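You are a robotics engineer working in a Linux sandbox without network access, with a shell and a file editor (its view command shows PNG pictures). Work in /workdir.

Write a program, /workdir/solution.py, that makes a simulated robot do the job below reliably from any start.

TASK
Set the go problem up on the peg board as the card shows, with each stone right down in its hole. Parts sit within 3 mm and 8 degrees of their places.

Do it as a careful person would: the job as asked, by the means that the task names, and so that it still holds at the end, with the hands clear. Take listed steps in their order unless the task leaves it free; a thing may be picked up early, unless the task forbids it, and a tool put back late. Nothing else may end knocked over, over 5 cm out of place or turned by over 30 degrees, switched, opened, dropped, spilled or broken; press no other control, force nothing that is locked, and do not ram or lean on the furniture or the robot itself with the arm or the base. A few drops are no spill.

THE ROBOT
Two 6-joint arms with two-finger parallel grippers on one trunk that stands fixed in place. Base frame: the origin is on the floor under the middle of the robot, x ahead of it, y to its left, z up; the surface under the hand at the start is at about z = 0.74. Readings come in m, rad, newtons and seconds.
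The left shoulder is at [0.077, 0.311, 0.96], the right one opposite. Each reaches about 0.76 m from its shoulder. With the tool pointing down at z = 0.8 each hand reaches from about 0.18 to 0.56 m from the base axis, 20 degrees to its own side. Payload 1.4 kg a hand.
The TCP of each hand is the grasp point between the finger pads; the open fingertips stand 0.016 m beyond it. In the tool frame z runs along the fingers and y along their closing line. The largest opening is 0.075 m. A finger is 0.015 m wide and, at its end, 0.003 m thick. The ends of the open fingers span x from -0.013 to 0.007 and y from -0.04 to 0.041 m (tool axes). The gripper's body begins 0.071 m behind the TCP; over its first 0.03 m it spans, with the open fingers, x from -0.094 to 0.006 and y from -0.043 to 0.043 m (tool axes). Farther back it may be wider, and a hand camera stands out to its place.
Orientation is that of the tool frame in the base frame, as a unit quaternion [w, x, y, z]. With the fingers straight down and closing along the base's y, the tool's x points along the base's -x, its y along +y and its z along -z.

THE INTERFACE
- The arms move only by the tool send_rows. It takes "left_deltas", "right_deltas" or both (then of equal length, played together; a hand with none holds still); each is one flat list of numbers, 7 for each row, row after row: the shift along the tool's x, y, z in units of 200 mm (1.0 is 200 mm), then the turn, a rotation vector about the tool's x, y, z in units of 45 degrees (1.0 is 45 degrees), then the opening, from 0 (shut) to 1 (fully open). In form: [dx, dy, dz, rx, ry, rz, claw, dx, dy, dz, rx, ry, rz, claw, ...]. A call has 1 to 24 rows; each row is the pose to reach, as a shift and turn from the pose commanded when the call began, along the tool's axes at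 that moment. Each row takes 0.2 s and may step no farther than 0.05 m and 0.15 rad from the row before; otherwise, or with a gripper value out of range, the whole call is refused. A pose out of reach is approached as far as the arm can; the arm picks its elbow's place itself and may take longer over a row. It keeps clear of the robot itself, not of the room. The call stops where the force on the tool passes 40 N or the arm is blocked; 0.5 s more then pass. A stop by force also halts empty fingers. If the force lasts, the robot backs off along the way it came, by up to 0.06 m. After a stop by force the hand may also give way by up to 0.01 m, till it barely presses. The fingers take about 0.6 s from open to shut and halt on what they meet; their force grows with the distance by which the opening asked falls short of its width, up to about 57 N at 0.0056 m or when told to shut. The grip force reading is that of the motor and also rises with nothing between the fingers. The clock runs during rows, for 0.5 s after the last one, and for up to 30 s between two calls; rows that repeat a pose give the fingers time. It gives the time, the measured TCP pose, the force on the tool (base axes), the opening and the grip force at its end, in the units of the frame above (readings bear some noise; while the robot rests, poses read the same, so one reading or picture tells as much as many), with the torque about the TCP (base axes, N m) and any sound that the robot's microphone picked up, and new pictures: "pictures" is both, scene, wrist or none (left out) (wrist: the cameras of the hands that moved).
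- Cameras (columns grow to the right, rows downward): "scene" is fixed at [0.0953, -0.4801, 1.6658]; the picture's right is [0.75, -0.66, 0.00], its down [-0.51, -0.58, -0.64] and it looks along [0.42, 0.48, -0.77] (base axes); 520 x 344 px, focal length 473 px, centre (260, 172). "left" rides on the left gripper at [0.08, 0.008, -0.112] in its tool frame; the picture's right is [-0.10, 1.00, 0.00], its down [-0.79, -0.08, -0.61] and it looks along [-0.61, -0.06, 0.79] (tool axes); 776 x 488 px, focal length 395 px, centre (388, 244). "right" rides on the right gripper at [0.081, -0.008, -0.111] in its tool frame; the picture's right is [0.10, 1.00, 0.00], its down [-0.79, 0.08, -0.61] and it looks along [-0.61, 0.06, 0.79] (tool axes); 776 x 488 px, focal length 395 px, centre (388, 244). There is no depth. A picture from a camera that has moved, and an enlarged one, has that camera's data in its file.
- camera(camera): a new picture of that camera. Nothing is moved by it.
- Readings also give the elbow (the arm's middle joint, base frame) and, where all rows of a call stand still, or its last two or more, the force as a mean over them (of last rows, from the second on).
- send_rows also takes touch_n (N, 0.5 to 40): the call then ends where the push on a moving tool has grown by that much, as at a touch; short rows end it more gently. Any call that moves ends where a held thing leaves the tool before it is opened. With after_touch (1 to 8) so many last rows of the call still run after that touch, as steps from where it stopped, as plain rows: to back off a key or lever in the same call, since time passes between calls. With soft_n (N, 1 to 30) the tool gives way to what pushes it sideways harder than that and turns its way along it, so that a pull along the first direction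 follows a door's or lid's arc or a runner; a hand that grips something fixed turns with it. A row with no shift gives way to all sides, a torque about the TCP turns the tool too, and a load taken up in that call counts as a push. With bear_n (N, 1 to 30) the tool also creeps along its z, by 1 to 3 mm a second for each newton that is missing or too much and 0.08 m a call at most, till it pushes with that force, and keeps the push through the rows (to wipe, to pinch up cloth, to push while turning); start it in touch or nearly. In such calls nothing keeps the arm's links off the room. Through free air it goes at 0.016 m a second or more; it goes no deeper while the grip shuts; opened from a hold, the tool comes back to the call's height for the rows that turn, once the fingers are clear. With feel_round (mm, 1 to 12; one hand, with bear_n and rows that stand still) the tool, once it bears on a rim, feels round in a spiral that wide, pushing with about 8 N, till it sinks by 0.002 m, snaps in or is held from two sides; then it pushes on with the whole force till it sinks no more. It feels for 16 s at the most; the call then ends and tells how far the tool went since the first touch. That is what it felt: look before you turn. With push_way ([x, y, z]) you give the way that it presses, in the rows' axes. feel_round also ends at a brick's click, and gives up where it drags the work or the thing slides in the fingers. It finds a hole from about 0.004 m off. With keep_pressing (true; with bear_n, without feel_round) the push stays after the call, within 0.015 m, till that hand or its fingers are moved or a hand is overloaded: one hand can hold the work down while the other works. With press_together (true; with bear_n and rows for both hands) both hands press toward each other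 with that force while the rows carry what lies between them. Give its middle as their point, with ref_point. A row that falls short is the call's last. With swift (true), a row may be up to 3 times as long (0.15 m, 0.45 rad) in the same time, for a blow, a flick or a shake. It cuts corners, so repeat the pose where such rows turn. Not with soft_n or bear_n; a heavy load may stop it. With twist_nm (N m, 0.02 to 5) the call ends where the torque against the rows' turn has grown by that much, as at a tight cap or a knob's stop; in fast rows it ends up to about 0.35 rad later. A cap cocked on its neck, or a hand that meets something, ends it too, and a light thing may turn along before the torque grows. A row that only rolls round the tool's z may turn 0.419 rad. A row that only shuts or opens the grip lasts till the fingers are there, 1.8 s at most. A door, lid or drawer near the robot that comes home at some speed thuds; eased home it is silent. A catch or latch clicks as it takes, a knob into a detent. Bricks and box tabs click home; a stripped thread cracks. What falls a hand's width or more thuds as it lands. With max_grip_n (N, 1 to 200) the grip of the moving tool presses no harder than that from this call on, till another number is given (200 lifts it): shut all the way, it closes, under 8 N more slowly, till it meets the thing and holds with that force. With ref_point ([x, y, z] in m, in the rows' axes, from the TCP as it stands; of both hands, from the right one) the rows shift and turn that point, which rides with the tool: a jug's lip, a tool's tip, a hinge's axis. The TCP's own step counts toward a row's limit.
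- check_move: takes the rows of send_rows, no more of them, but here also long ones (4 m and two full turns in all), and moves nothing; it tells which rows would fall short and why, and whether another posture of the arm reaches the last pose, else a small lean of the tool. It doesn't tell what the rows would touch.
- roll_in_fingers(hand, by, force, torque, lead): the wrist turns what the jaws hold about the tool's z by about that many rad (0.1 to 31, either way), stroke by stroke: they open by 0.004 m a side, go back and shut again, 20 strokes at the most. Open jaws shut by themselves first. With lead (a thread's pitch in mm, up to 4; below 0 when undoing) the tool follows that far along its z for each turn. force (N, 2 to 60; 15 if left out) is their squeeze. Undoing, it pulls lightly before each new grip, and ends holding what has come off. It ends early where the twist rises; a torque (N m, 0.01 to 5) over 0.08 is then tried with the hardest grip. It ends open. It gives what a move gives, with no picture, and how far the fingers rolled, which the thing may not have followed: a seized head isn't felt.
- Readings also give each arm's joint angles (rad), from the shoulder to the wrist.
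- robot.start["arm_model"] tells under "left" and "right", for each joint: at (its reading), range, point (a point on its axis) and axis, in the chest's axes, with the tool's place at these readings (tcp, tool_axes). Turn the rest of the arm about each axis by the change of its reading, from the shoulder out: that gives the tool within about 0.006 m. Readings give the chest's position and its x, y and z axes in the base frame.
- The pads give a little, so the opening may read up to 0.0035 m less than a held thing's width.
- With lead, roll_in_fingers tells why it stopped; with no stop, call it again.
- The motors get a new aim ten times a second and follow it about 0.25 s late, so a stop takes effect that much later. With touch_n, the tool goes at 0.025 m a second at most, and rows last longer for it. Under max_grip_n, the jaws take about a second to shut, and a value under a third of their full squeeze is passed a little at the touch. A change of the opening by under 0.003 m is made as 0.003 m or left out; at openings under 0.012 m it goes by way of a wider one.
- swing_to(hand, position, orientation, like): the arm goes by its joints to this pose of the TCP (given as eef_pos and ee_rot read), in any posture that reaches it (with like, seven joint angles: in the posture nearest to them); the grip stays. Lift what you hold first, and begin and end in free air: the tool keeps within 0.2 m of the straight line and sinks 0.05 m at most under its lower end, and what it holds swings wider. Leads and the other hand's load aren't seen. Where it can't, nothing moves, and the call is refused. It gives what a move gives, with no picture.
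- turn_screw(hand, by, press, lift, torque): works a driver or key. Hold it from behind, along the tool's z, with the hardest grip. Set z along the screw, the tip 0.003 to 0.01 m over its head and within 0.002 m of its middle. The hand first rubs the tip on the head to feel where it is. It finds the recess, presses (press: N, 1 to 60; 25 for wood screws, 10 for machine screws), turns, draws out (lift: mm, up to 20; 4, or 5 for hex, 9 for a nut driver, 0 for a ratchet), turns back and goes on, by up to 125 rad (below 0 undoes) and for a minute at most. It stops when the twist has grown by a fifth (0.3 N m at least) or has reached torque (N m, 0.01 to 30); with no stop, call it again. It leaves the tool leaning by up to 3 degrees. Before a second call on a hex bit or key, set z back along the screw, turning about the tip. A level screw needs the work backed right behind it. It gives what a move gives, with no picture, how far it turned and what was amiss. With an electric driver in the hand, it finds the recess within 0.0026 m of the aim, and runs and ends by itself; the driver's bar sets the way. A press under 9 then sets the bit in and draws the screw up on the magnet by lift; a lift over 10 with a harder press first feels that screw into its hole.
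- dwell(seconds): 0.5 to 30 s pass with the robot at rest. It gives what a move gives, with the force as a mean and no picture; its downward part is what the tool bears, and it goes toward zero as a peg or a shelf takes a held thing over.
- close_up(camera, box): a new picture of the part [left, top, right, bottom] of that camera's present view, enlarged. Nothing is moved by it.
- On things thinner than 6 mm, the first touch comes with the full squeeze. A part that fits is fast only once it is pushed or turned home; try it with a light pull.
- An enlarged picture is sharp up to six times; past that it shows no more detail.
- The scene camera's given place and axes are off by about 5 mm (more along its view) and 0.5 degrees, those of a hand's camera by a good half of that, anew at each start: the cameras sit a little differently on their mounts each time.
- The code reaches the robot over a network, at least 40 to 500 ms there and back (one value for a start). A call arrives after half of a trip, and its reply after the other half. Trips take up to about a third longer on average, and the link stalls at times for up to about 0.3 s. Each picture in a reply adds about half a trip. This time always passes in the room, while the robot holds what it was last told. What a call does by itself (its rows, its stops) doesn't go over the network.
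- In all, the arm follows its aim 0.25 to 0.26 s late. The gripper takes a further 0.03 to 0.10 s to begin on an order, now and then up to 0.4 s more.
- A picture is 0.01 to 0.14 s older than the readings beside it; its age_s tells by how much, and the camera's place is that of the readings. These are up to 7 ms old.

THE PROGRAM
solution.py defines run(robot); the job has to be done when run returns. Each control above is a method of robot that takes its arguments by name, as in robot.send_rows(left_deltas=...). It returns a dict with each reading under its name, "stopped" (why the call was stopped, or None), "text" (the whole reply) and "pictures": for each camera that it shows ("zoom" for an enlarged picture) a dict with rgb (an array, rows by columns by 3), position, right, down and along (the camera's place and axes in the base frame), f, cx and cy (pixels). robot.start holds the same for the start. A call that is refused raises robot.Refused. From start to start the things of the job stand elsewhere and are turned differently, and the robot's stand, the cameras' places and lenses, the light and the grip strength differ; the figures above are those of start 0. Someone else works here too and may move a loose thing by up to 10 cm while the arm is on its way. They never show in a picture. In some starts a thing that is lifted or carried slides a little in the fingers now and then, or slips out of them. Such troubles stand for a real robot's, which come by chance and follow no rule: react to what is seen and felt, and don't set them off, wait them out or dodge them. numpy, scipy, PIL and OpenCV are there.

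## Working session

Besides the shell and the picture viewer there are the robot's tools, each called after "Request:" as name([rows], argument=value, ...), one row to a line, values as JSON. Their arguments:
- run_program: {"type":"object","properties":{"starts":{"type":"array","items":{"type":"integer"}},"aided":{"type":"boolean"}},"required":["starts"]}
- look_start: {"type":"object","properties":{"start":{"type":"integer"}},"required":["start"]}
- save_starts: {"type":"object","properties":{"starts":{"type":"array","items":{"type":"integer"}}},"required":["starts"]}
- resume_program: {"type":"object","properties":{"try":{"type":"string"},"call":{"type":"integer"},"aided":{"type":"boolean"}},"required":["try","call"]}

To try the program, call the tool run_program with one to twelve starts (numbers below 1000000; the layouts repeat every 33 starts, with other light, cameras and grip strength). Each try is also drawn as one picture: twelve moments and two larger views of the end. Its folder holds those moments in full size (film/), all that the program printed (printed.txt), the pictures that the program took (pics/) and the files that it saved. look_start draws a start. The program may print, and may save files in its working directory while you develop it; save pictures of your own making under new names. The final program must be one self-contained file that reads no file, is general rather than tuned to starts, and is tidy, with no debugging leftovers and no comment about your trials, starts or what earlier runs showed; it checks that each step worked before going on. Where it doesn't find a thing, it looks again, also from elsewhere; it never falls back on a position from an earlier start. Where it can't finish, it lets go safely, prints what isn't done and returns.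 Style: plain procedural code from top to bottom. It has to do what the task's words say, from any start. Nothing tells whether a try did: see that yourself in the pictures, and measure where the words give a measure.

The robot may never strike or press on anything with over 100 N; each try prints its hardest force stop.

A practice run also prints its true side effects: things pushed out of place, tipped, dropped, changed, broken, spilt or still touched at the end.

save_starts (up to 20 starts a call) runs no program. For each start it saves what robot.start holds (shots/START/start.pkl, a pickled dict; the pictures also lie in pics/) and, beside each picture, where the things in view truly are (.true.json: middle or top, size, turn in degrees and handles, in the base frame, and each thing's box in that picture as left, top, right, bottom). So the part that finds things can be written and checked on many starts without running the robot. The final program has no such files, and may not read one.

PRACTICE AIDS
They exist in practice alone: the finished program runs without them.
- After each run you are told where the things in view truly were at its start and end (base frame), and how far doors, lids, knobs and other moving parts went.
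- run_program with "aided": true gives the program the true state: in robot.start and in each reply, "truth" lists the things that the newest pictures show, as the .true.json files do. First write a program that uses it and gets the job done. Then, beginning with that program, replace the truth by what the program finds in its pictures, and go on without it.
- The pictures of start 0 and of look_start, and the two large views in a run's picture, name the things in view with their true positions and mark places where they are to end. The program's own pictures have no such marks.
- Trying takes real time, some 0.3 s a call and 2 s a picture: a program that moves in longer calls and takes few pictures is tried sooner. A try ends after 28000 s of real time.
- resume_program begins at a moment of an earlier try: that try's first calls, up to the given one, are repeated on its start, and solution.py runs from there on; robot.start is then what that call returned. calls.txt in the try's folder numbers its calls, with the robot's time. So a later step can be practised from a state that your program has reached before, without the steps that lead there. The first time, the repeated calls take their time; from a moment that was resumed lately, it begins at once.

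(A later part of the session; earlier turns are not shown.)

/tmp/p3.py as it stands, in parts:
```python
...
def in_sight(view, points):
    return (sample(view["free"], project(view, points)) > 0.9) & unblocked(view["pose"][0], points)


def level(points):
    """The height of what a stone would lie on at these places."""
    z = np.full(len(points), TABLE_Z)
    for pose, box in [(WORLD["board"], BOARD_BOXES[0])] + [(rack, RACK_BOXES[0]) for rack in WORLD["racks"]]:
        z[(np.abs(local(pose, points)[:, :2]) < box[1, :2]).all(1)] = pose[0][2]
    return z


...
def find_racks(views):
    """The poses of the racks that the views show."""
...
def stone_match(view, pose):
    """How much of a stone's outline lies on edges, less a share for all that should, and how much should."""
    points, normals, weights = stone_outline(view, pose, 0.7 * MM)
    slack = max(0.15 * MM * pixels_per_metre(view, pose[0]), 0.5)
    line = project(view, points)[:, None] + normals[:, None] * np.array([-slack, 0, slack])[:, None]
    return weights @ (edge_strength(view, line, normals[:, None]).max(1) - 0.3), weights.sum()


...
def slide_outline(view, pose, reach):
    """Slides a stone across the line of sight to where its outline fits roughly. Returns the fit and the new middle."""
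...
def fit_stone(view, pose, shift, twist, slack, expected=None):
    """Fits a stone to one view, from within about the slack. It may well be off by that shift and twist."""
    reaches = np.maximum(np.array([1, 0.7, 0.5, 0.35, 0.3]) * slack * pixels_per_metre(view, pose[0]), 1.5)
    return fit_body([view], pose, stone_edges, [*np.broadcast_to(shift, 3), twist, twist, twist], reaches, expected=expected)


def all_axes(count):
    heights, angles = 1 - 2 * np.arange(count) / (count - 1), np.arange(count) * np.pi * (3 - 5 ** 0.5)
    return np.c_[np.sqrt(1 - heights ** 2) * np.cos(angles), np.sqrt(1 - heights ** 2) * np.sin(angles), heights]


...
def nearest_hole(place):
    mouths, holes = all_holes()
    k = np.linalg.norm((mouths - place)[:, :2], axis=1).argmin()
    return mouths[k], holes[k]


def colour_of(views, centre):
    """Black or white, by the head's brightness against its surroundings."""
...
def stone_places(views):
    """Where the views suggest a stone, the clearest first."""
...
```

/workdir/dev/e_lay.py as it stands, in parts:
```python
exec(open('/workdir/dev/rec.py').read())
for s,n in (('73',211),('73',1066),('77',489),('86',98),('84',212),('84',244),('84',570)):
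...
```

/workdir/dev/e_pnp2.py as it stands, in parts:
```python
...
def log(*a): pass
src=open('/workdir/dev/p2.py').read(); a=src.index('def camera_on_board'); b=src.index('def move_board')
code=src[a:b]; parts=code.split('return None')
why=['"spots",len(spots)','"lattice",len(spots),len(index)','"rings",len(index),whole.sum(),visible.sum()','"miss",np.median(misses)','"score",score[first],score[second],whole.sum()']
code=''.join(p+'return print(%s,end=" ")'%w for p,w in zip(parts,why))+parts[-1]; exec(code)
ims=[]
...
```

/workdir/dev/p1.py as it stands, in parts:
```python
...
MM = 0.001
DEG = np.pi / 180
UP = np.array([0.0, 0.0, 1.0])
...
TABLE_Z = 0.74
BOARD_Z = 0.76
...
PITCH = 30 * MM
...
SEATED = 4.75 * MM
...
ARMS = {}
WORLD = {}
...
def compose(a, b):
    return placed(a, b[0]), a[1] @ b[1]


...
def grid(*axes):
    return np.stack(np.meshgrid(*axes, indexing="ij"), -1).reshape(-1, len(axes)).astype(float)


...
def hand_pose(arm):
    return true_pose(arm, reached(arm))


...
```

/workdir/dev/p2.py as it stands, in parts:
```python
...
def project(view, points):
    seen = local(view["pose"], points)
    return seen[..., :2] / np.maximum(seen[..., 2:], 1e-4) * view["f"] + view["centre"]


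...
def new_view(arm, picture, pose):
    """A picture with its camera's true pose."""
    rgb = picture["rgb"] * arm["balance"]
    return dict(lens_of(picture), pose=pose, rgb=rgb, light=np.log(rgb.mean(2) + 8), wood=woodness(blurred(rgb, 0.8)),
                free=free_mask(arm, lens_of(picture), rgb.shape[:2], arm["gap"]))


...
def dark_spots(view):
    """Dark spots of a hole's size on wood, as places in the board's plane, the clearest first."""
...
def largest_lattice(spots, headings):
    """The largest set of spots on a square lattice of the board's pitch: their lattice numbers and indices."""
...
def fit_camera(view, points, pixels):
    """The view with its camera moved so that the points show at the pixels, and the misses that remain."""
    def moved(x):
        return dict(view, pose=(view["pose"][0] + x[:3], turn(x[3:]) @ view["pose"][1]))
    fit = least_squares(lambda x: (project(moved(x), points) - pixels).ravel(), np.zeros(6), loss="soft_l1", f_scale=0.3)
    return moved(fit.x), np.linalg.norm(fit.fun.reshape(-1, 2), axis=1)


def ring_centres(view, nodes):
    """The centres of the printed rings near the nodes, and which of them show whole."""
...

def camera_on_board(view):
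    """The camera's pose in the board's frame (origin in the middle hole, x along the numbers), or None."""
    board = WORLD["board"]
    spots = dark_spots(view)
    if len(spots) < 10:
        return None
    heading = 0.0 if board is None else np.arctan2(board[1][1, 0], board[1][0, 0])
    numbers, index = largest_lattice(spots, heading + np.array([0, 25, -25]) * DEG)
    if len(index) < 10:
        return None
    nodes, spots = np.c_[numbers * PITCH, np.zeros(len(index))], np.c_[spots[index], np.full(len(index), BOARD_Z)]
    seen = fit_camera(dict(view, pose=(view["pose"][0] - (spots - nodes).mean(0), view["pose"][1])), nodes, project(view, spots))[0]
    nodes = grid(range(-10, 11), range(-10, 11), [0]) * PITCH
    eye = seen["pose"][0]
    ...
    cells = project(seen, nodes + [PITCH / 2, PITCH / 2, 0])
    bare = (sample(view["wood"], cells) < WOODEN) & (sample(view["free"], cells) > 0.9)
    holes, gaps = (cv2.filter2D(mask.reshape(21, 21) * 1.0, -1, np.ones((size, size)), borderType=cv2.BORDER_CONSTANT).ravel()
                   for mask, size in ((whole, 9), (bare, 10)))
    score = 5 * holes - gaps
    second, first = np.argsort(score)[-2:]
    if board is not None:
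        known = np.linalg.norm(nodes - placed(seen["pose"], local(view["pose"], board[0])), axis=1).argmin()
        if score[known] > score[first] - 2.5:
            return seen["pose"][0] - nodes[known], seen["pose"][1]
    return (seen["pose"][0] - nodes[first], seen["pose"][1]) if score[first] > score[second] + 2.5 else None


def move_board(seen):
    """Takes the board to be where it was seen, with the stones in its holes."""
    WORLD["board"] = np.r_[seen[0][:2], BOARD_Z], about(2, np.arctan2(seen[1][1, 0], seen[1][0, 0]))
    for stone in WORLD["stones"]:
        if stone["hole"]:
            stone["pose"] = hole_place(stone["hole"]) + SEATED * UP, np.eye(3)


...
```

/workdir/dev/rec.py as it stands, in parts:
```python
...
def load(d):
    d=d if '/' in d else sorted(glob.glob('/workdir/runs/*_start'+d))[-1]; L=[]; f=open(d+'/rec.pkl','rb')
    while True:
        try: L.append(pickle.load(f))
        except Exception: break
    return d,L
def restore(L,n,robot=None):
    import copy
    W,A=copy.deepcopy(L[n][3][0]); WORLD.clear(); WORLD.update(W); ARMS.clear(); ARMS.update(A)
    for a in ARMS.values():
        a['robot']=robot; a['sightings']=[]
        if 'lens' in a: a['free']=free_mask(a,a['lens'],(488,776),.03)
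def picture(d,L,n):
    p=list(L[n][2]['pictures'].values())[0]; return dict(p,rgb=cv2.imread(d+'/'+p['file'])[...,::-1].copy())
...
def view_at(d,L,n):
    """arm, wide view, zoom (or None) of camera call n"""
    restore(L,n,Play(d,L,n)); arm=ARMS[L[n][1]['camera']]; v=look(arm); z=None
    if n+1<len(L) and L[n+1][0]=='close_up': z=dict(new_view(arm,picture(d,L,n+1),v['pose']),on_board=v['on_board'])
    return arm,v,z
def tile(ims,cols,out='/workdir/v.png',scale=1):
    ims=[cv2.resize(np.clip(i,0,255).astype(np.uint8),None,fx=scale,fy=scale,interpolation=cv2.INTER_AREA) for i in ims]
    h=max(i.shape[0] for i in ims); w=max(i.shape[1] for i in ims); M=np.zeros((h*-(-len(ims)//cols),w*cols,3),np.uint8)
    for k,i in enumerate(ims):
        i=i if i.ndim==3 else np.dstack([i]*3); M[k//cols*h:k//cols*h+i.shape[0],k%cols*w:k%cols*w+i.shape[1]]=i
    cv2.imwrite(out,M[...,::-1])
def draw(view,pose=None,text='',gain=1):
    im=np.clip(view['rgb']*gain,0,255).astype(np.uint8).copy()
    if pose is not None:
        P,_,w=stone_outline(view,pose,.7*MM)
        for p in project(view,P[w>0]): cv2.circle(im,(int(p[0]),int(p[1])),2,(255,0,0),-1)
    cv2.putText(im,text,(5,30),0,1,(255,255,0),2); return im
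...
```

```bash
cd /workdir/runs; grep -h 'survey\|\] inspect\|board off' 015_start107/out.txt 015_start110/out.txt | cut -c1-330 | sed 's/array//g'; echo; sed -n '/#52[0-9]\]/,/#604\]/p' 015_start117/out.txt | cut -c1-200 | sed 's/array//g'; tail -22 015_start101/out.txt | head -5 | cut -c1-150;  grep -B5 'NOT EX' 015_start101/out.txt | head -8 | cut -c1-150
```

```text
[101 #46] board off [-0.488 -0.621 -0.513 -0.376 -0.508 -0.601]
[156 #74] survey 0 racks [([0.502, 0.216, 0.761]), ([ 0.527, -0.264,  0.761])] known 7 open [([0.43 , 0.212]), ([ 0.438, -0.32 ]), ([ 0.496, -0.202])]
[179 #84] inspect [0.43  0.212 0.769] -> black [0.429 0.207 0.764] tilt 2 match 0.57 pics/108_zoom.png
[206 #96] inspect [ 0.438 -0.32   0.753] -> white [ 0.437 -0.32   0.754] tilt 1 match 0.56 pics/122_zoom.png
[228 #107] inspect [ 0.496 -0.202  0.753] -> white [ 0.498 -0.204  0.75 ] tilt 122 match 0.51 pics/135_zoom.png
[284 #138] inspect [ 0.32 -0.12  0.75] -> white [ 0.319 -0.118  0.749] tilt 58 match 0.44 pics/170_zoom.png
[733 #420] board off [-0.01  -0.447 -0.762  0.073 -0.363 -0.586]
[796 #450] survey 0 racks [([0.5  , 0.217, 0.761]), ([ 0.528, -0.264,  0.761])] known 11 open [([0.492, 0.324]), ([ 0.462, -0.246])]
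[816 #460] inspect [0.492 0.324 0.753] -> black [0.488 0.324 0.745] tilt 59 match 0.51 pics/511_zoom.png
[841 #472] inspect [ 0.462 -0.246  0.769] -> white [ 0.461 -0.243  0.765] tilt 0 match 0.54 pics/523_zoom.png
[997 #561] board off [-0.257 -0.49  -0.601 -0.317 -0.55  -0.573]
[1051 #589] survey 0 racks [([0.501, 0.219, 0.761]), ([ 0.528, -0.265,  0.761])] known 13 open []
[110 #51] board off [-0.133 -0.723 -0.141 -0.094 -0.687 -0.256]
[169 #81] survey 0 racks [([ 0.506, -0.265,  0.761]), ([0.518, 0.223, 0.761])] known 4 open [([0.394, 0.226]), ([ 0.42 , -0.318]), ([0.484, 0.296]), ([ 0.728, -0.234]), ([ 0.486, -0.242]), ([ 0.528, -0.196]), ([ 0.44 , -0.242]), ([ 0.482, -0.286]), ([ 0.526, -0.288]), (
[190 #91] inspect [0.394 0.226 0.753] -> black [0.394 0.224 0.748] tilt 123 match 0.54 pics/113_zoom.png
[213 #102] inspect [ 0.42  -0.318  0.753] -> white [ 0.421 -0.319  0.755] tilt 1 match 0.47 pics/126_zoom.png
[238 #113] inspect [0.484 0.296 0.753] -> black [0.486 0.295 0.746] tilt 180 match 0.51 pics/139_zoom.png
[257 #124] inspect [ 0.728 -0.234  0.753] -> None [ 0.732 -0.234  0.75 ] tilt 148 match 0.20 pics/151_zoom.png
[283 #135] inspect [ 0.486 -0.242  0.769] -> white [ 0.484 -0.242  0.764] tilt 3 match 0.48 pics/164_zoom.png
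[305 #146] inspect [ 0.528 -0.196  0.753] -> white [ 0.528 -0.198  0.749] tilt 90 match 0.54 pics/176_zoom.png
[325 #156] inspect [ 0.44  -0.242  0.769] -> white [ 0.44  -0.242  0.765] tilt 0 match 0.49 pics/187_zoom.png
[346 #167] inspect [ 0.482 -0.286  0.769] -> white [ 0.484 -0.287  0.765] tilt 3 match 0.52 pics/199_zoom.png
[366 #177] inspect [ 0.526 -0.288  0.769] -> white [ 0.528 -0.287  0.764] tilt 3 match 0.51 pics/210_zoom.png
[390 #188] inspect [0.456 0.194 0.769] -> black [0.453 0.197 0.765] tilt 2 match 0.56 pics/222_zoom.png
[440 #218] inspect [0.387 0.09  0.77 ] -> black [0.388 0.092 0.768] tilt 58 match 0.51 pics/254_zoom.png
[541 #276] inspect [ 0.384 -0.     0.77 ] -> black [0.385 0.002 0.768] tilt 122 match 0.55 pics/316_zoom.png
[600 #307] inspect [0.32 0.2  0.75] -> black [0.321 0.2   0.748] tilt 58 match 0.51 pics/349_zoom.png
[710 #370] inspect [ 0.381 -0.09   0.77 ] -> white [ 0.381 -0.089  0.769] tilt 58 match 0.48 pics/415_zoom.png
[1158 #658] board off [ 0.395 -1.116  0.025  0.369 -1.14  -0.117]
[1212 #686] survey 0 racks [([ 0.506, -0.264,  0.761]), ([0.518, 0.223, 0.761])] known 12 open [([ 0.368, -0.015])]
[1243 #699] inspect [ 0.368 -0.015  0.765] -> black [ 0.368 -0.014  0.764] tilt 3 match 0.54 pics/755_zoom.png

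[956 #523] refind white match 0.41 size 101 off [0.081 0.276 0.145] dz 0.1 axis 0.0 B pics/575_zoom.png
[956 #523] seat off [0.011 0.414 0.   ] 0.4
[956 #523] stones wR bB2 bB4 wB6 bC3 bD3 bE1 wC4 wC5 wE3 wE4 wF2 racks 2
[956 #523] PLAN white [ 0.441 -0.341  0.766] tilt 0 -> G3 right cost 0.57 lean [22.5  0. ] gap 26
[966 #527] refind white match 0.54 size 58 off [ 0.023 -0.538 -1.343] dz -1.3 axis 0.0 - pics/579_zoom.png
[971 #530] refind white match 0.41 size 60 off [ 0.361 -0.175 -0.495] dz -1.4 axis 0.0 - pics/582_zoom.png
[971 #530] grip miss [0.256 0.097 1.174] z -1.2 lag [0.127 0.496 0.227]
[974 #531] shut gap 16.4 expect [ 1.788  0.127 15.134] [22.631  0.217]
[977 #534] held white match 0.47 size 83 at [ 0.798 -0.009 16.453] lean [23.025  0.524] gap 16.4  pics/586_zoom.png
[984 #536] SHORT stopped in row 3 (right hand): the held thing left the tool; the commanded pose is now the measured one [] [-1.111 -1.427 -0.624  1.732 -2.129 -2.13 ]
[986 #538] TROUBLE the right arm stopped: stopped in row 3 (right hand): the held thing left the tool; the commanded pose is now the measured one
[988 #540] stones bB2 bB4 wB6 bC3 bD3 bE1 wC4 wC5 wE3 wE4 wF2 racks 2
[995 #544] board off [ 0.025 -0.748 -0.08   0.06  -0.718 -0.354]
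[1070 #577] survey 0 racks [([ 0.503, -0.309,  0.761]), ([0.537, 0.189, 0.761])] known 12 open [([ 0.428, -0.108])]
[1103 #590] inspect [ 0.428 -0.108  0.768] -> white [ 0.427 -0.109  0.768] tilt 180 match 0.47 pics/645_zoom.png
[1103 #590] stones bB2 bB4 wB6 bC3 bD3 bE1 wC4 wC5 wE3 wE4 wF2 bR w180 racks 2
[1103 #590] PLAN white [ 0.427 -0.109  0.768] tilt 180 -> G3 right cost 3.24 lean [-157.5    0. ] gap 26
[1112 #593] refind white match 0.47 size 140 off [-0.319  0.265  0.111] dz 0.1 axis 0.2 B pics/648_zoom.png
[1117 #596] refind white match 0.50 size 143 off [ 0.734  0.01  -0.514] dz -0.1 axis 0.1 B pics/651_zoom.png
[1117 #596] grip miss [-0.872  0.409  0.765] z -0.4 lag [-0.502 -0.234 -0.229]
[1120 #597] shut gap 16.6 expect [-0.92   0.452 11.765] [-157.751    0.27 ]
[1122 #600] held white match 0.50 size 87 at [-1.165  0.009 11.926] lean [-157.489    0.031] gap 16.6  pics/655_zoom.png
[1122 #600] lay at [ 0.394 -0.162  0.77 ] tilt 123
[1130 #604] held white match 0.47 size 87 at [-0.905 -0.043 11.537] lean [-157.43     0.086] gap 16.6  pics/659_zoom.png
[848 #456] hover miss [ 2.112 -1.252 17.22 ] tilt 0.4 trim [ 0.053 -0.217  1.068 -0.91   0.308  0.042]
[852 #459] held white match 0.49 size 82 at [ 0.827  0.028 14.619] lean [22.358  0.104] gap 17.2  pics/510_zoom.png
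[852 #459] Traceback (most recent call last):
  File "solution.py", line 1780, in run
    try: return _run(Spy(robot))
    if LEAST_LEAN - 8 * DEG < lean < 48 * DEG and askew < 20 * DEG and set_in(arm, place):
                                                                       ~~~~~~^^^^^^^^^^^^
  File "solution.py", line 1529, in set_in
    ready = hover_over(arm, hole)
  File "solution.py", line 1483, in hover_over
    log('NOT EXACT',view['on_board'] is not None)  # DEV
```

```bash
cd /workdir; cat > dev/e_why.py <<'EOF'
exec(open('/workdir/dev/rec.py').read())
def log(*a): pass
src=open('/workdir/dev/p2.py').read(); a=src.index('def camera_on_board'); b=src.index('def move_board')
code=src[a:b]; parts=code.split('return None')
why=['"spots",len(spots)','"lattice",len(spots),len(index)','"rings",len(index),whole.sum(),visible.sum()','"miss",np.median(misses)']
code=''.join(p+'return print(%s,end=" ")'%w for p,w in zip(parts,why))+parts[-1]
code=code.replace("        if score[known] >","        print('scores',score[known],score[first],score[second],nodes[first]-nodes[known],whole.sum(),end=' ')\n        if score[known] >"); exec(code)
ims=[]
for arg in sys.argv[1:]:
    s,n=arg.split(':'); n=int(n); d,L=load('/workdir/runs/'+s)
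    while L[n][0]!='camera': n-=1
    arm,v,z=view_at(d,L,n); print(arg,v['exact'],v.get('board') and (v['board'][0]-WORLD['board'][0])/MM); ims.append(draw(v,None,arg))
tile(ims,2,scale=.8)
EOF
python3 dev/e_why.py 015_start101:459 015_start101:456
cat > dev/e_seated.py <<'EOF'
exec(open('/workdir/dev/rec.py').read())
def log(*a): pass
for s in sys.argv[1:]:
    d,L=load('/workdir/runs/015_start'+s)
    ns=[n for n in range(1,len(L)) if L[n][0]=='camera' and 'look_round' in L[n][3][1]][:12]
    views=[view_at(d,L,n)[1] for n in ns]
    WORLD['racks']=find_racks(views); hints=stone_places(views); out=[]
    for place,score in hints[:19]:
        pose = nearest_hole(place)[0] + SEATED * UP, np.eye(3); m=''
        if np.linalg.norm((pose[0] - place)[:2]) < 7 * MM:
            vs = [view for view in views if in_sight(view, pose[0] + 10 * MM * all_axes(12) * [1, 1, 0.3]).all()]
            vs = sorted(vs, key=lambda view: np.linalg.norm(view["pose"][0] - pose[0]))[:3]; ms=[]
            for view in vs:
                found = fit_stone(view, (slide_outline(view, pose, 5 * MM)[1], pose[1]), 0.3 * MM, 0.01 * DEG, MM); ms.append(np.divide(*stone_match(view, found)))
            m='%s[%s]'%(str(colour_of(vs,pose[0]))[0],' '.join('%.2f'%x for x in ms))
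        out.append('%.2f(%.0f,%.0f)%s'%(score,place[0]*1000,place[1]*1000,m))
    print(s,' '.join(out),flush=True)
EOF
python3 dev/e_seated.py 107 110 117 106
```

```text
rings 24 6 58 015_start101:459 False None
scores 90.0 90.0 90.0 [0.   0.03 0.  ] 18 015_start101:456 True [-1.019  0.978 -0.521]
107 0.81(438,250)b[0.62] 0.80(522,236)b[0.61] 0.79(516,190)b[0.61] 0.77(430,212)N[] 0.76(438,-320) 0.74(548,-240)w[0.54 0.51 0.53] 0.73(590,-242)w[0.49 0.50 0.49] 0.72(504,-286)w[0.46 0.51] 0.70(546,-288)w[0.49 0.52 0.50] 0.67(496,-202) 0.43(706,-184) 0.42(490,316) 0.40(716,-20) 0.36(516,294) 0.35(700,36) 0.35(716,34) 0.34(424,180) 0.34(716,62) 0.33(700,62)
110 0.84(538,200)b[0.63 0.63 0.64] 0.84(496,200)b[0.62 0.63 0.63] 0.83(536,244)b[0.62 0.63 0.63] 0.79(394,226) 0.77(420,-318) 0.74(484,296) 0.72(728,-234) 0.72(486,-242)w[0.38 0.24 0.48] 0.72(528,-196) 0.72(440,-242)w[0.42 0.24] 0.71(482,-286)w[0.26 0.46] 0.70(526,-288)w[0.35 0.48] 0.69(570,-240)w[0.52 0.50 0.47] 0.55(456,194)N[] 0.31(434,170) 0.30(426,140) 0.30(394,-166) 0.30(416,182)
117 0.84(548,214)b[0.63 0.63 0.62] 0.83(558,170)b[0.62 0.64 0.62] 0.82(390,170) 0.79(504,206)b[0.62 0.61] 0.78(466,106) 0.78(496,-366) 0.74(522,-284)w[0.45 0.21 0.48] 0.72(526,-328)w[0.30 0.46 0.49] 0.72(440,-340)w[0.46 0.32 0.38] 0.71(480,-290)w[0.48 0.39 0.21] 0.71(564,-278)w[0.51 0.47] 0.68(436,-296)w[0.26 0.40] 0.45(694,82) 0.40(472,148) 0.39(692,120) 0.38(696,56) 0.33(662,-8) 0.32(660,-38)
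106 0.86(504,148)b[0.61 0.63 0.64] 0.84(418,146)b[0.62 0.61] 0.84(462,146)b[0.62 0.63] 0.82(432,226) 0.81(414,192)b[0.61 0.62 0.62] 0.80(502,196)b[0.60 0.61 0.61] 0.73(524,-326)w[0.41 0.48 0.53] 0.73(520,-236) 0.71(480,-332)w[0.34 0.48 0.52] 0.70(476,-288)w[0.45 0.29 0.51] 0.68(432,-296)w[0.46 0.32] 0.67(422,-424) 0.65(564,-274)w[0.52] 0.47(686,50) 0.43(682,76) 0.39(694,-80) 0.37(698,-112) 0.36(474,-366) 0.36(458,-368)
```

View /workdir/v.png

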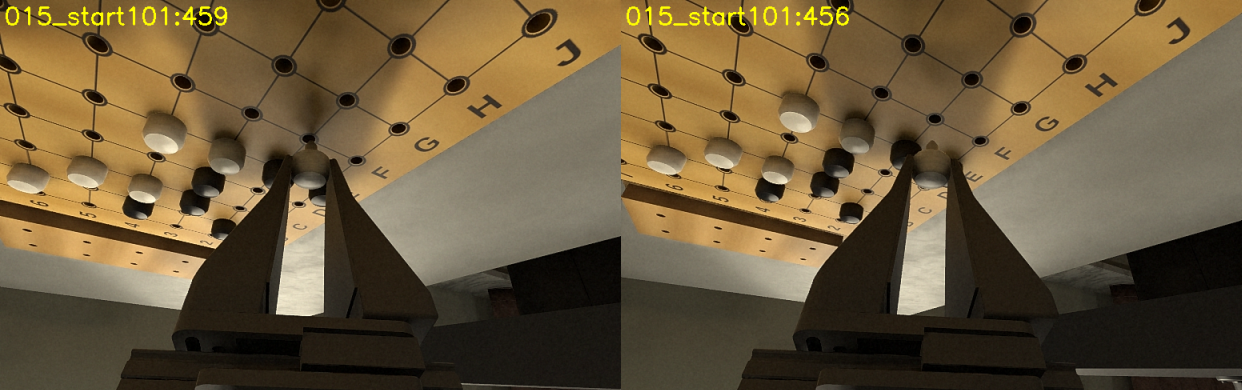

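```bash
cd /workdir; cat > dev/e_cover.py <<'EOF'
exec(open('/workdir/dev/rec.py').read())
def log(*a): pass
ims=[]
for s in sys.argv[1:]:
    d,L=load('/workdir/runs/015_start'+s)
    ns=[n for n in range(1,len(L)) if L[n][0]=='camera' and 'look_round' in L[n][3][1]][:12]
    views=[view_at(d,L,n)[1] for n in ns]; WORLD['racks']=find_racks(views)
    xs, ys = np.arange(0.18, 0.78, 2 * MM), np.arange(-0.62, 0.62, 2 * MM); places=grid(xs,ys,[0]); places[:,2]=level(places)+.01
    W=np.zeros(len(places))
    for view in views:
        toward = view["pose"][0] - places
        q = np.clip(toward[:, 2] / (toward ** 2).sum(1) - 1.6, 0, 2)
        er=dict(view,free=cv2.erode(view['free'],np.ones((45,45)),borderValue=0))
        W+=q*in_sight(er,places)
    im=np.dstack([np.clip(W*60,0,255)]*3).reshape(len(xs),len(ys),3); im[...,0]+=60*(level(places)>TABLE_Z).reshape(len(xs),len(ys))
    ims.append(im[::-1,::-1])
tile(ims,2)
d,L=load('/workdir/runs/015_start101')
for n in (458,455):
    while L[n][0]!='camera': n-=1
    restore(L,n); arm=ARMS[L[n][1]['camera']]; view=new_view(arm,picture(d,L,n),compose(hand_pose(arm),arm['mount']))
    spots=dark_spots(view); numbers,index=largest_lattice(spots,np.array([0,25,-25])*DEG)
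    nodes, spots = np.c_[numbers * PITCH, np.zeros(len(index))], np.c_[spots[index], np.full(len(index), BOARD_Z)]
    seen,m = fit_camera(dict(view, pose=(view["pose"][0] - (spots - nodes).mean(0), view["pose"][1])), nodes, project(view, spots))
    print(n,'miss',m.round(1)); c,w=ring_centres(seen,nodes); print(np.c_[numbers,(c-nodes)[:,:2]/MM,w].round(1).T)
EOF
python3 dev/e_cover.py 107 110 117 106
```

```text
458 miss [ 1.   0.6  1.8  1.9  0.8  1.2  1.   6.8 10.5  1.8  0.4  3.4  1.6  2.6  2.1  1.4  1.4  2.3  4.1  5.4  0.5  1.7  2.8  0.9]
[[-4.  -4.  -4.  -4.  -3.  -3.  -3.  -3.  -2.  -2.  -2.  -1.  -1.  -1.  -1.   0.   0.   0.   0.   0.   1.   1.   1.   1. ]
 [-5.  -4.  -3.  -2.  -4.  -3.  -2.  -1.  -4.  -3.  -2.  -3.  -2.   0.   1.  -2.  -1.   0.   1.   7.  -1.   0.   1.   2. ]
 [-0.1  0.1 -0.3 -0.5 -0.2 -0.2 -0.7  0.2  0.4 -0.1 -0.2 -0.3  0.  -0.1 -0.2 -0.1  0.3  0.1 -0.3 -0.4  1.   0.3 -0.8 -0.2]
 [ 0.  -0.2  0.2  0.5  0.1 -0.2  0.4 -1.  -0.9 -0.2 -0.1  0.1 -0.   1.1  0.1 -0.1  0.5  1.3  0.3 -0.4 -0.   1.1  0.7  0.6]
 [ 0.   1.   1.   0.   0.   0.   0.   0.   0.   1.   1.   0.   1.   0.   0.   0.   1.   0.   0.   0.   0.   0.   0.   0. ]]
455 miss [2.  1.3 0.4 0.5 1.3 0.4 0.7 1.  1.1 2.1 1.3 0.7 1.6 1.4 3.4 2.6 0.7 0.6 2.8 0.8 0.7 0.3 0.1 0.3 2.8 0.4 0.2 0.6 0.3 0.2]
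[[-2.  -2.  -2.  -2.  -1.  -1.  -1.  -1.  -1.  -1.  -1.  -1.   0.   0.   0.   0.   0.   0.   1.   1.   1.   2.   2.   2.   2.   2.   2.   3.   3.   3. ]
 [-5.  -4.  -3.  -2.  -4.  -3.  -2.   0.   1.   2.   3.   6.  -3.  -2.   0.   1.   2.   3.  -3.  -2.   0.  -2.  -1.   0.   2.   3.   6.  -1.   0.   1. ]
 [ 0.3  0.1  0.1 -0.1 -0.1 -0.1  0.  -0.2 -0.3  0.7 -1.3  0.5 -0.2 -0.2 -0.1  0.4 -0.2 -0.1  0.1 -0.2 -0.  -0.1  0.  -0.1  0.2 -0.  -0.1  0.1 -0.1 -0. ]
 [-1.  -0.1  0.  -0.  -0.  -0.1 -0.1 -0.   0.2 -1.5 -0.4  0.1 -0.2 -0.3 -1.5 -1.  -1.1  0.4 -1.  -0.2 -0.3 -0.  -0.   0.1 -0.4  0.2 -0.3 -0.1 -0.   0.1]
 [ 0.   1.   1.   1.   0.   1.   0.   0.   1.   0.   0.   0.   1.   1.   0.   0.   0.   1.   0.   1.   1.   1.   1.   1.   0.   1.   0.   1.   1.   1. ]]
```

View /workdir/v.png

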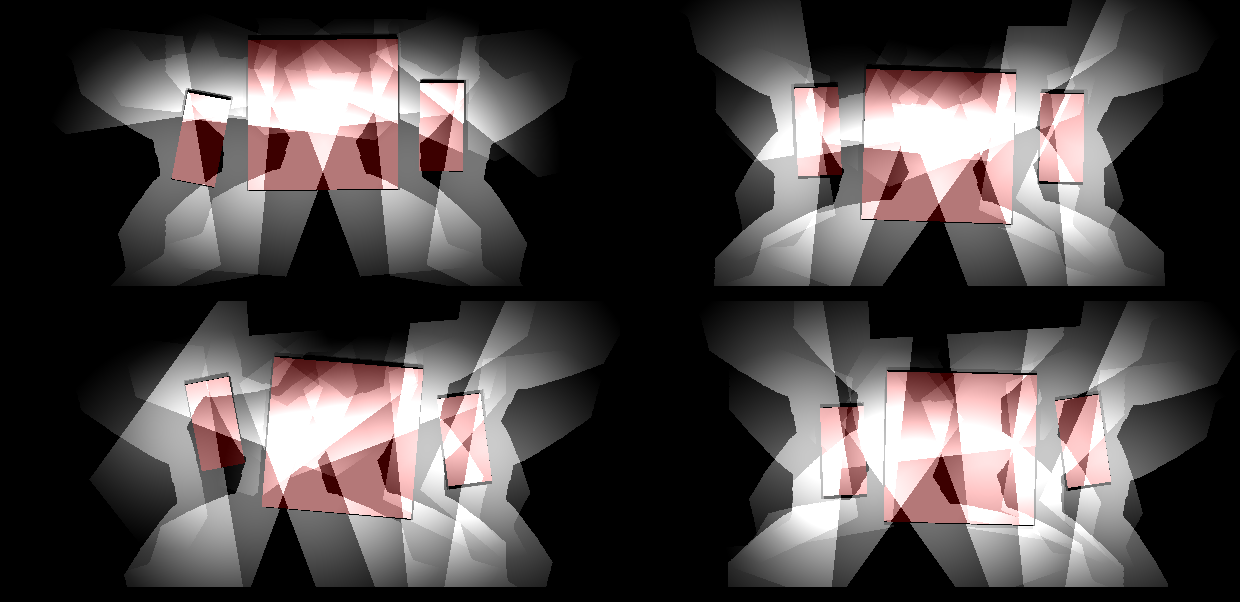

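```bash
cd /workdir; wc -l dev/p*.py; cat dev/build.sh; cat dev/p1.py
```

```text
  252 dev/p1.py
  340 dev/p2.py
  337 dev/p3.py
  423 dev/p4.py
  399 dev/p5.py
 1751 total
#!/bin/sh
# dev build: with logging; "final": without
cd /workdir
if [ "$1" = final ]; then cat dev/p[1-5].py | grep -v '# DEV$' > solution.py; else cat dev/p[1-5].py $1 dev/hook.py > solution.py; fi
python3 -m py_compile solution.py && wc -l solution.py
"""Sets the go problem of the card up on the peg board.

Each arm first calibrates itself on the board's holes and on its own fingertips. The card is read and the
stones are found with the hand cameras. Stones that lie on the table are turned over in steps, by gripping
them at one slant of the hand and laying them down at another. Every grip and every insertion is aimed by
camera and checked afterwards.
"""
import cv2
import numpy as np
from scipy.optimize import least_squares
from scipy.spatial import cKDTree
from scipy.spatial.transform import Rotation

MM = 0.001
DEG = np.pi / 180
UP = np.array([0.0, 0.0, 1.0])

# The things of the job.
TABLE_Z = 0.74
BOARD_Z = 0.76
RACK_Z = 0.761
PITCH = 30 * MM
RING_RADIUS = 4.7 * MM
BOARD_COLOUR = np.array([1.29, 1, 0.54])
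WOODEN = 0.2
BOARD_BOXES = [np.array([[-150, -150, -20], [150, 150, 0]]) * MM]
RACK_BOXES = [np.array([[-88, -44, -13], [88, 44, 0]]) * MM, np.array([[-95, -50, -21], [95, 50, -13]]) * MM]
CARD_BOXES = [np.array([[-150, -270, -60], [150, 150, 0]]) * MM]
STAND_BOXES = [np.array(box) * MM for box in ([[-300, -700, 700], [210, 700, 870]], [[-30, 210, 700], [150, 390, 1000]],
                                              [[-30, -390, 700], [150, -210, 1000]])]
CARD_Z, CARD_SLOPE, CARD_PITCH, CARD_PANEL = 0.873, 60 * DEG, 27.7 * MM, 146 * MM
RACK_HOLES = np.array([[x, y, 0] for x in (-66, -22, 22, 66) for y in (-22, 22)]) * MM
# A stone's head and peg as (radius, height), from the middle of the head's straight side.
HEAD = np.array([(0, -4.75), (8.4, -4.75), (9, -3.95), (9, 3.95), (7.2, 6.7), (3.5, 8.05), (0, 8.25)]) * MM
PEG = np.array([(0, -15.75), (1.35, -15.75), (3, -12.55), (3, -4.75)]) * MM
SEATED = 4.75 * MM
PEG_TIP = 15.75 * MM
RESTING_TILTS = np.array([0, 57.5, 90, 123, 160, 180]) * DEG
LAYING_TILTS = np.array([59, 90, 123]) * DEG
# A stone's outline shows a little too small, so it is nearer than its size tells.
NEARER = {"black": 0.991, "white": 0.9955}

# The arm: upper arm, forearm, wrist link, the forearm's bend, and the wrist's centre in the tool frame.
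UPPER_ARM, FOREARM, WRIST_LINK, FOREARM_BEND = 0.264, 0.2523, 0.0739, 0.2402
SHOULDER_OFFSET = 0.02
WRIST = np.array([-0.0442, 0.0, -0.1663])
JOINT_MIN = np.array([-1.6, -1.5, 0.52, -1.536, -1.536, -2.059])
JOINT_MAX = np.array([1.6, 2.05, 3.05, 1.536, 1.536, 2.059])
DOWN = np.diag([-1.0, 1.0, -1.0])
# The joints stick, so every pose that matters is approached from this side, as in a descent.
RUN_UP = np.array([1, 1, 1, -2, 2, 2]) * DEG
CARRY_Z = 0.795
PARKED = np.array([0.55, 0.0, 1.7, 1.35, 0, 0])
IDLE_OPENING = 0.014
FULL_OPENING = 0.075
# Cross-sections of a finger in the tool frame: z, x from, x to, inner face, outer face (from the jaw's gap).
FINGER = np.array([(16, -6, 5.3, 0, 2.3), (14.8, -7.7, 6, 0, 3.1), (5, -16.5, 6, 0.4, 5.3), (-3, -24, 6, 0.8, 7),
                   (-20, -40, 6, 1.6, 13.5), (-40, -61, 6, 2.6, 22), (-57, -88, 6, 3.5, 31)]) * MM

# Where the tool looks at the board from to calibrate: x, y (to the arm's side) and z from the board, heading, slant.
CALIBRATION_VIEWS = [(-0.12, 0.1, 0.15, -25, 8), (-0.11, 0.05, 0.11, -80, 10), (-0.09, 0.04, 0.07, -20, 35),
                     (-0.1, 0.03, 0.08, -25, 0), (-0.1, -0.02, 0.1, 50, 5), (-0.03, -0.02, 0.07, -15, 25),
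                     (-0.07, 0.17, 0.08, -75, 0), (0.02, 0.17, 0.08, -50, 25)]
OVERVIEWS = [(-0.12, 0.1, 0.15, -25, 8), (-0.13, 0.02, 0.14, -10, 12), (-0.05, 0.14, 0.15, -60, 10), (-0.19, 0.1, 0.15, -20, 0),
             (-0.08, -0.06, 0.13, -30, 20), (-0.12, 0.2, 0.15, -20, 10)]
CALIBRATED = ("base_error", "joint_error", "lag", "mount", "fingertips", "sightings")
LEAST_LEAN = 5 * DEG
MOST_MOVES = 90
MOST_TROUBLES = 20

RANDOM = np.random.default_rng(0)
ARMS = {}
WORLD = {}


class Trouble(Exception):
    """A step did not work out."""


# ---------------------------------------------------------------------------------------------- geometry

def unit(a):
    return a / (np.linalg.norm(a, axis=-1, keepdims=True) + 1e-12)


def turn(vector):
    return Rotation.from_rotvec(vector).as_matrix()


def turn_of(matrix):
    return Rotation.from_matrix(matrix).as_rotvec()


def about(axis, angle):
    """Rotation matrices about a coordinate axis, for an array of angles."""
    i, j = (axis + 1) % 3, (axis + 2) % 3
    R = np.zeros(np.shape(angle) + (3, 3))
    R[..., axis, axis] = 1
    R[..., i, i] = R[..., j, j] = np.cos(angle)
    R[..., j, i] = np.sin(angle)
    R[..., i, j] = -np.sin(angle)
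    return R


def placed(pose, points):
    return pose[0] + points @ pose[1].T


def local(pose, points):
    return (points - pose[0]) @ pose[1]


def compose(a, b):
    return placed(a, b[0]), a[1] @ b[1]


def inverse(pose):
    return -pose[0] @ pose[1], pose[1].T


def grid(*axes):
    return np.stack(np.meshgrid(*axes, indexing="ij"), -1).reshape(-1, len(axes)).astype(float)


def box_corners(box):
    return grid(*box.T)


def tool_turn(heading, slant):
    """Fingers down, the camera looking along the heading; a positive slant lowers the camera's side."""
    return about(2, heading) @ about(1, -np.asarray(slant)) @ DOWN


# -------------------------------------------------------------------------------------------- kinematics

def pose_at(base, q):
    """The tool's pose at the joint angles q: swing, shoulder, elbow, wrist pitch, wrist side, roll."""
    forearm, pitch = q[..., 1] + q[..., 2] - FOREARM_BEND, q[..., 1] + q[..., 2] + q[..., 3]
    out = SHOULDER_OFFSET + UPPER_ARM * np.sin(q[..., 1]) + FOREARM * np.sin(forearm) + WRIST_LINK * np.sin(pitch)
    high = UPPER_ARM * np.cos(q[..., 1]) + FOREARM * np.cos(forearm) + WRIST_LINK * np.cos(pitch)
    R = about(2, q[..., 0]) @ about(1, pitch - np.pi) @ about(0, q[..., 4]) @ about(2, q[..., 5]) @ DOWN
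    return base + np.stack([out * np.cos(q[..., 0]), out * np.sin(q[..., 0]), high], -1) - R @ WRIST, R


def joints_at(base, pose):
    """The joint angles for tool poses; out of reach the elbow comes out straight, beyond its limit."""
    w = pose[0] + pose[1] @ WRIST - base
    swing = np.arctan2(w[..., 1], w[..., 0])
    M = about(2, -swing) @ pose[1] @ DOWN
    pitch = np.arctan2(M[..., 0, 2], M[..., 2, 2])
    out = np.hypot(w[..., 0], w[..., 1]) - SHOULDER_OFFSET + WRIST_LINK * np.sin(pitch)
    high = w[..., 2] + WRIST_LINK * np.cos(pitch)
    bend = np.arccos(np.clip((out ** 2 + high ** 2 - UPPER_ARM ** 2 - FOREARM ** 2) / (2 * UPPER_ARM * FOREARM), -1, 1))
    shoulder = np.arctan2(out, high) - np.arctan2(FOREARM * np.sin(bend), UPPER_ARM + FOREARM * np.cos(bend))
    elbow = bend + FOREARM_BEND
    return np.stack([swing, shoulder, elbow, np.pi + pitch - shoulder - elbow,
                     -np.arcsin(np.clip(M[..., 1, 2], -1, 1)), np.arctan2(M[..., 1, 0], M[..., 1, 1])], -1)


def true_pose(arm, q):
    return pose_at(arm["base"] + arm["base_error"], q + arm["joint_error"])


def reached(arm):
    """The joint angles that the arm has got to, less what it usually trails its aim by."""
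    return arm["read"] - arm["lag"]


def hand_pose(arm):
    return true_pose(arm, reached(arm))


def motor_joints(arm, pose):
    return joints_at(arm["base"] + arm["base_error"], pose) - arm["joint_error"]


def joint_room(arm, q):
    """How far the joints stay from their limits, both as the motors count and truly."""
    both = np.stack([q, q + arm["joint_error"]])
    return np.minimum(both - JOINT_MIN, JOINT_MAX - both).min(axis=(0, -1))


def read_pose(reply, name):
    w, x, y, z = reply[name + "_ee_rot"]
    return np.array(reply[name + "_eef_pos"]), Rotation.from_quat([x, y, z, w]).as_matrix()


def camera_pose(picture):
    axes = np.array([picture["right"], picture["down"], picture["along"]]).T
    return np.array(picture["position"]), Rotation.from_matrix(axes).as_matrix()


def new_arm(robot, name):
    start = robot.start
    model = start["arm_model"][name]
    base = np.array(start["chest position"]) + [*model["point"][0][:2], model["point"][1][2]]
    tool = read_pose(start, name)
    mount = compose(inverse(tool), camera_pose(start["pictures"][name]))
    return {"robot": robot, "name": name, "side": np.sign(base[1]), "base": base, "base_error": np.zeros(3),
            "joint_error": np.zeros(6), "lag": np.zeros(6), "given_mount": mount, "mount": mount, "fingertips": None, "sightings": [],
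            "balance": np.ones(3, np.float32), "aim": joints_at(base, tool), "read": joints_at(base, tool),
            "gap": start[name + "_opening"], "opening": start[name + "_opening"], "held": None}


# ------------------------------------------------------------------------------------------------ motion

def path_rows(arm, waypoints, step):
    """Joint angles from the present aim through the waypoints, in rows that the robot accepts."""
    rows, q = [], arm["aim"]
    for goal in waypoints:
        p, R = pose_at(arm["base"], np.linspace(q, goal, 9))
        shift = np.linalg.norm(np.diff(p, axis=0), axis=1).max() * 8
        swing = np.linalg.norm(turn_of(R[1:] @ R[:-1].transpose(0, 2, 1)), axis=1).max() * 8
        rows += list(np.linspace(q, goal, int(max(shift / step, swing / 0.13)) + 2)[1:])
        q = goal
    return rows


def start_afresh(reply):
    """Rows count from the commanded poses, so after a stop these are made known ones again."""
    for name, arm in ARMS.items():
        arm["aim"] = arm["read"] = joints_at(arm["base"], read_pose(reply, name))
    for name, arm in ARMS.items():
        arm["robot"].swing_to(hand=name, position=list(reply[name + "_eef_pos"]), orientation=list(reply[name + "_ee_rot"]))


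def send(arm, rows, opening=None):
    """Plays rows of joint angles. Raises Trouble where the arm did not get through them."""
    name, robot = arm["name"], arm["robot"]
    if opening is not None:
        arm["opening"] = opening
    for first in range(0, len(rows), 20):
        part = np.array(rows[first:first + 20])
        p0, R0 = pose_at(arm["base"], arm["aim"])
        p, R = pose_at(arm["base"], part)
        claw = np.full(len(part), np.clip(arm["opening"] / FULL_OPENING, 0, 1))
        deltas = np.c_[(p - p0) @ R0 / 0.2, turn_of(R0.T @ R) / (45 * DEG), claw]
        try:
            reply = robot.send_rows(**{name + "_deltas": deltas.ravel().tolist()})
            arm.update(aim=part[-1], read=joints_at(arm["base"], read_pose(reply, name)), gap=reply[name + "_opening"])
            arm['force']=np.array(reply[name+'_force'])  # DEV
            if reply["stopped"] or "out of reach" in reply["text"] or np.abs(arm["read"] - arm["aim"]).max() > 6 * DEG:
                log('SHORT',reply['stopped'],[k+': '+str(v) for k,v in reply.items() if 'reach' in k],(arm['read']-arm['aim'])/DEG)  # DEV
                start_afresh(reply)
                raise Trouble(f"the {name} arm stopped: {reply['stopped'] or 'it could not go on'}")
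        except robot.Refused as refusal:
            raise Trouble(f"a move of the {name} arm was refused: {refusal}")


def move(arm, waypoints, step):
    rows = path_rows(arm, waypoints, step)
    send(arm, rows + rows[-1:])
```

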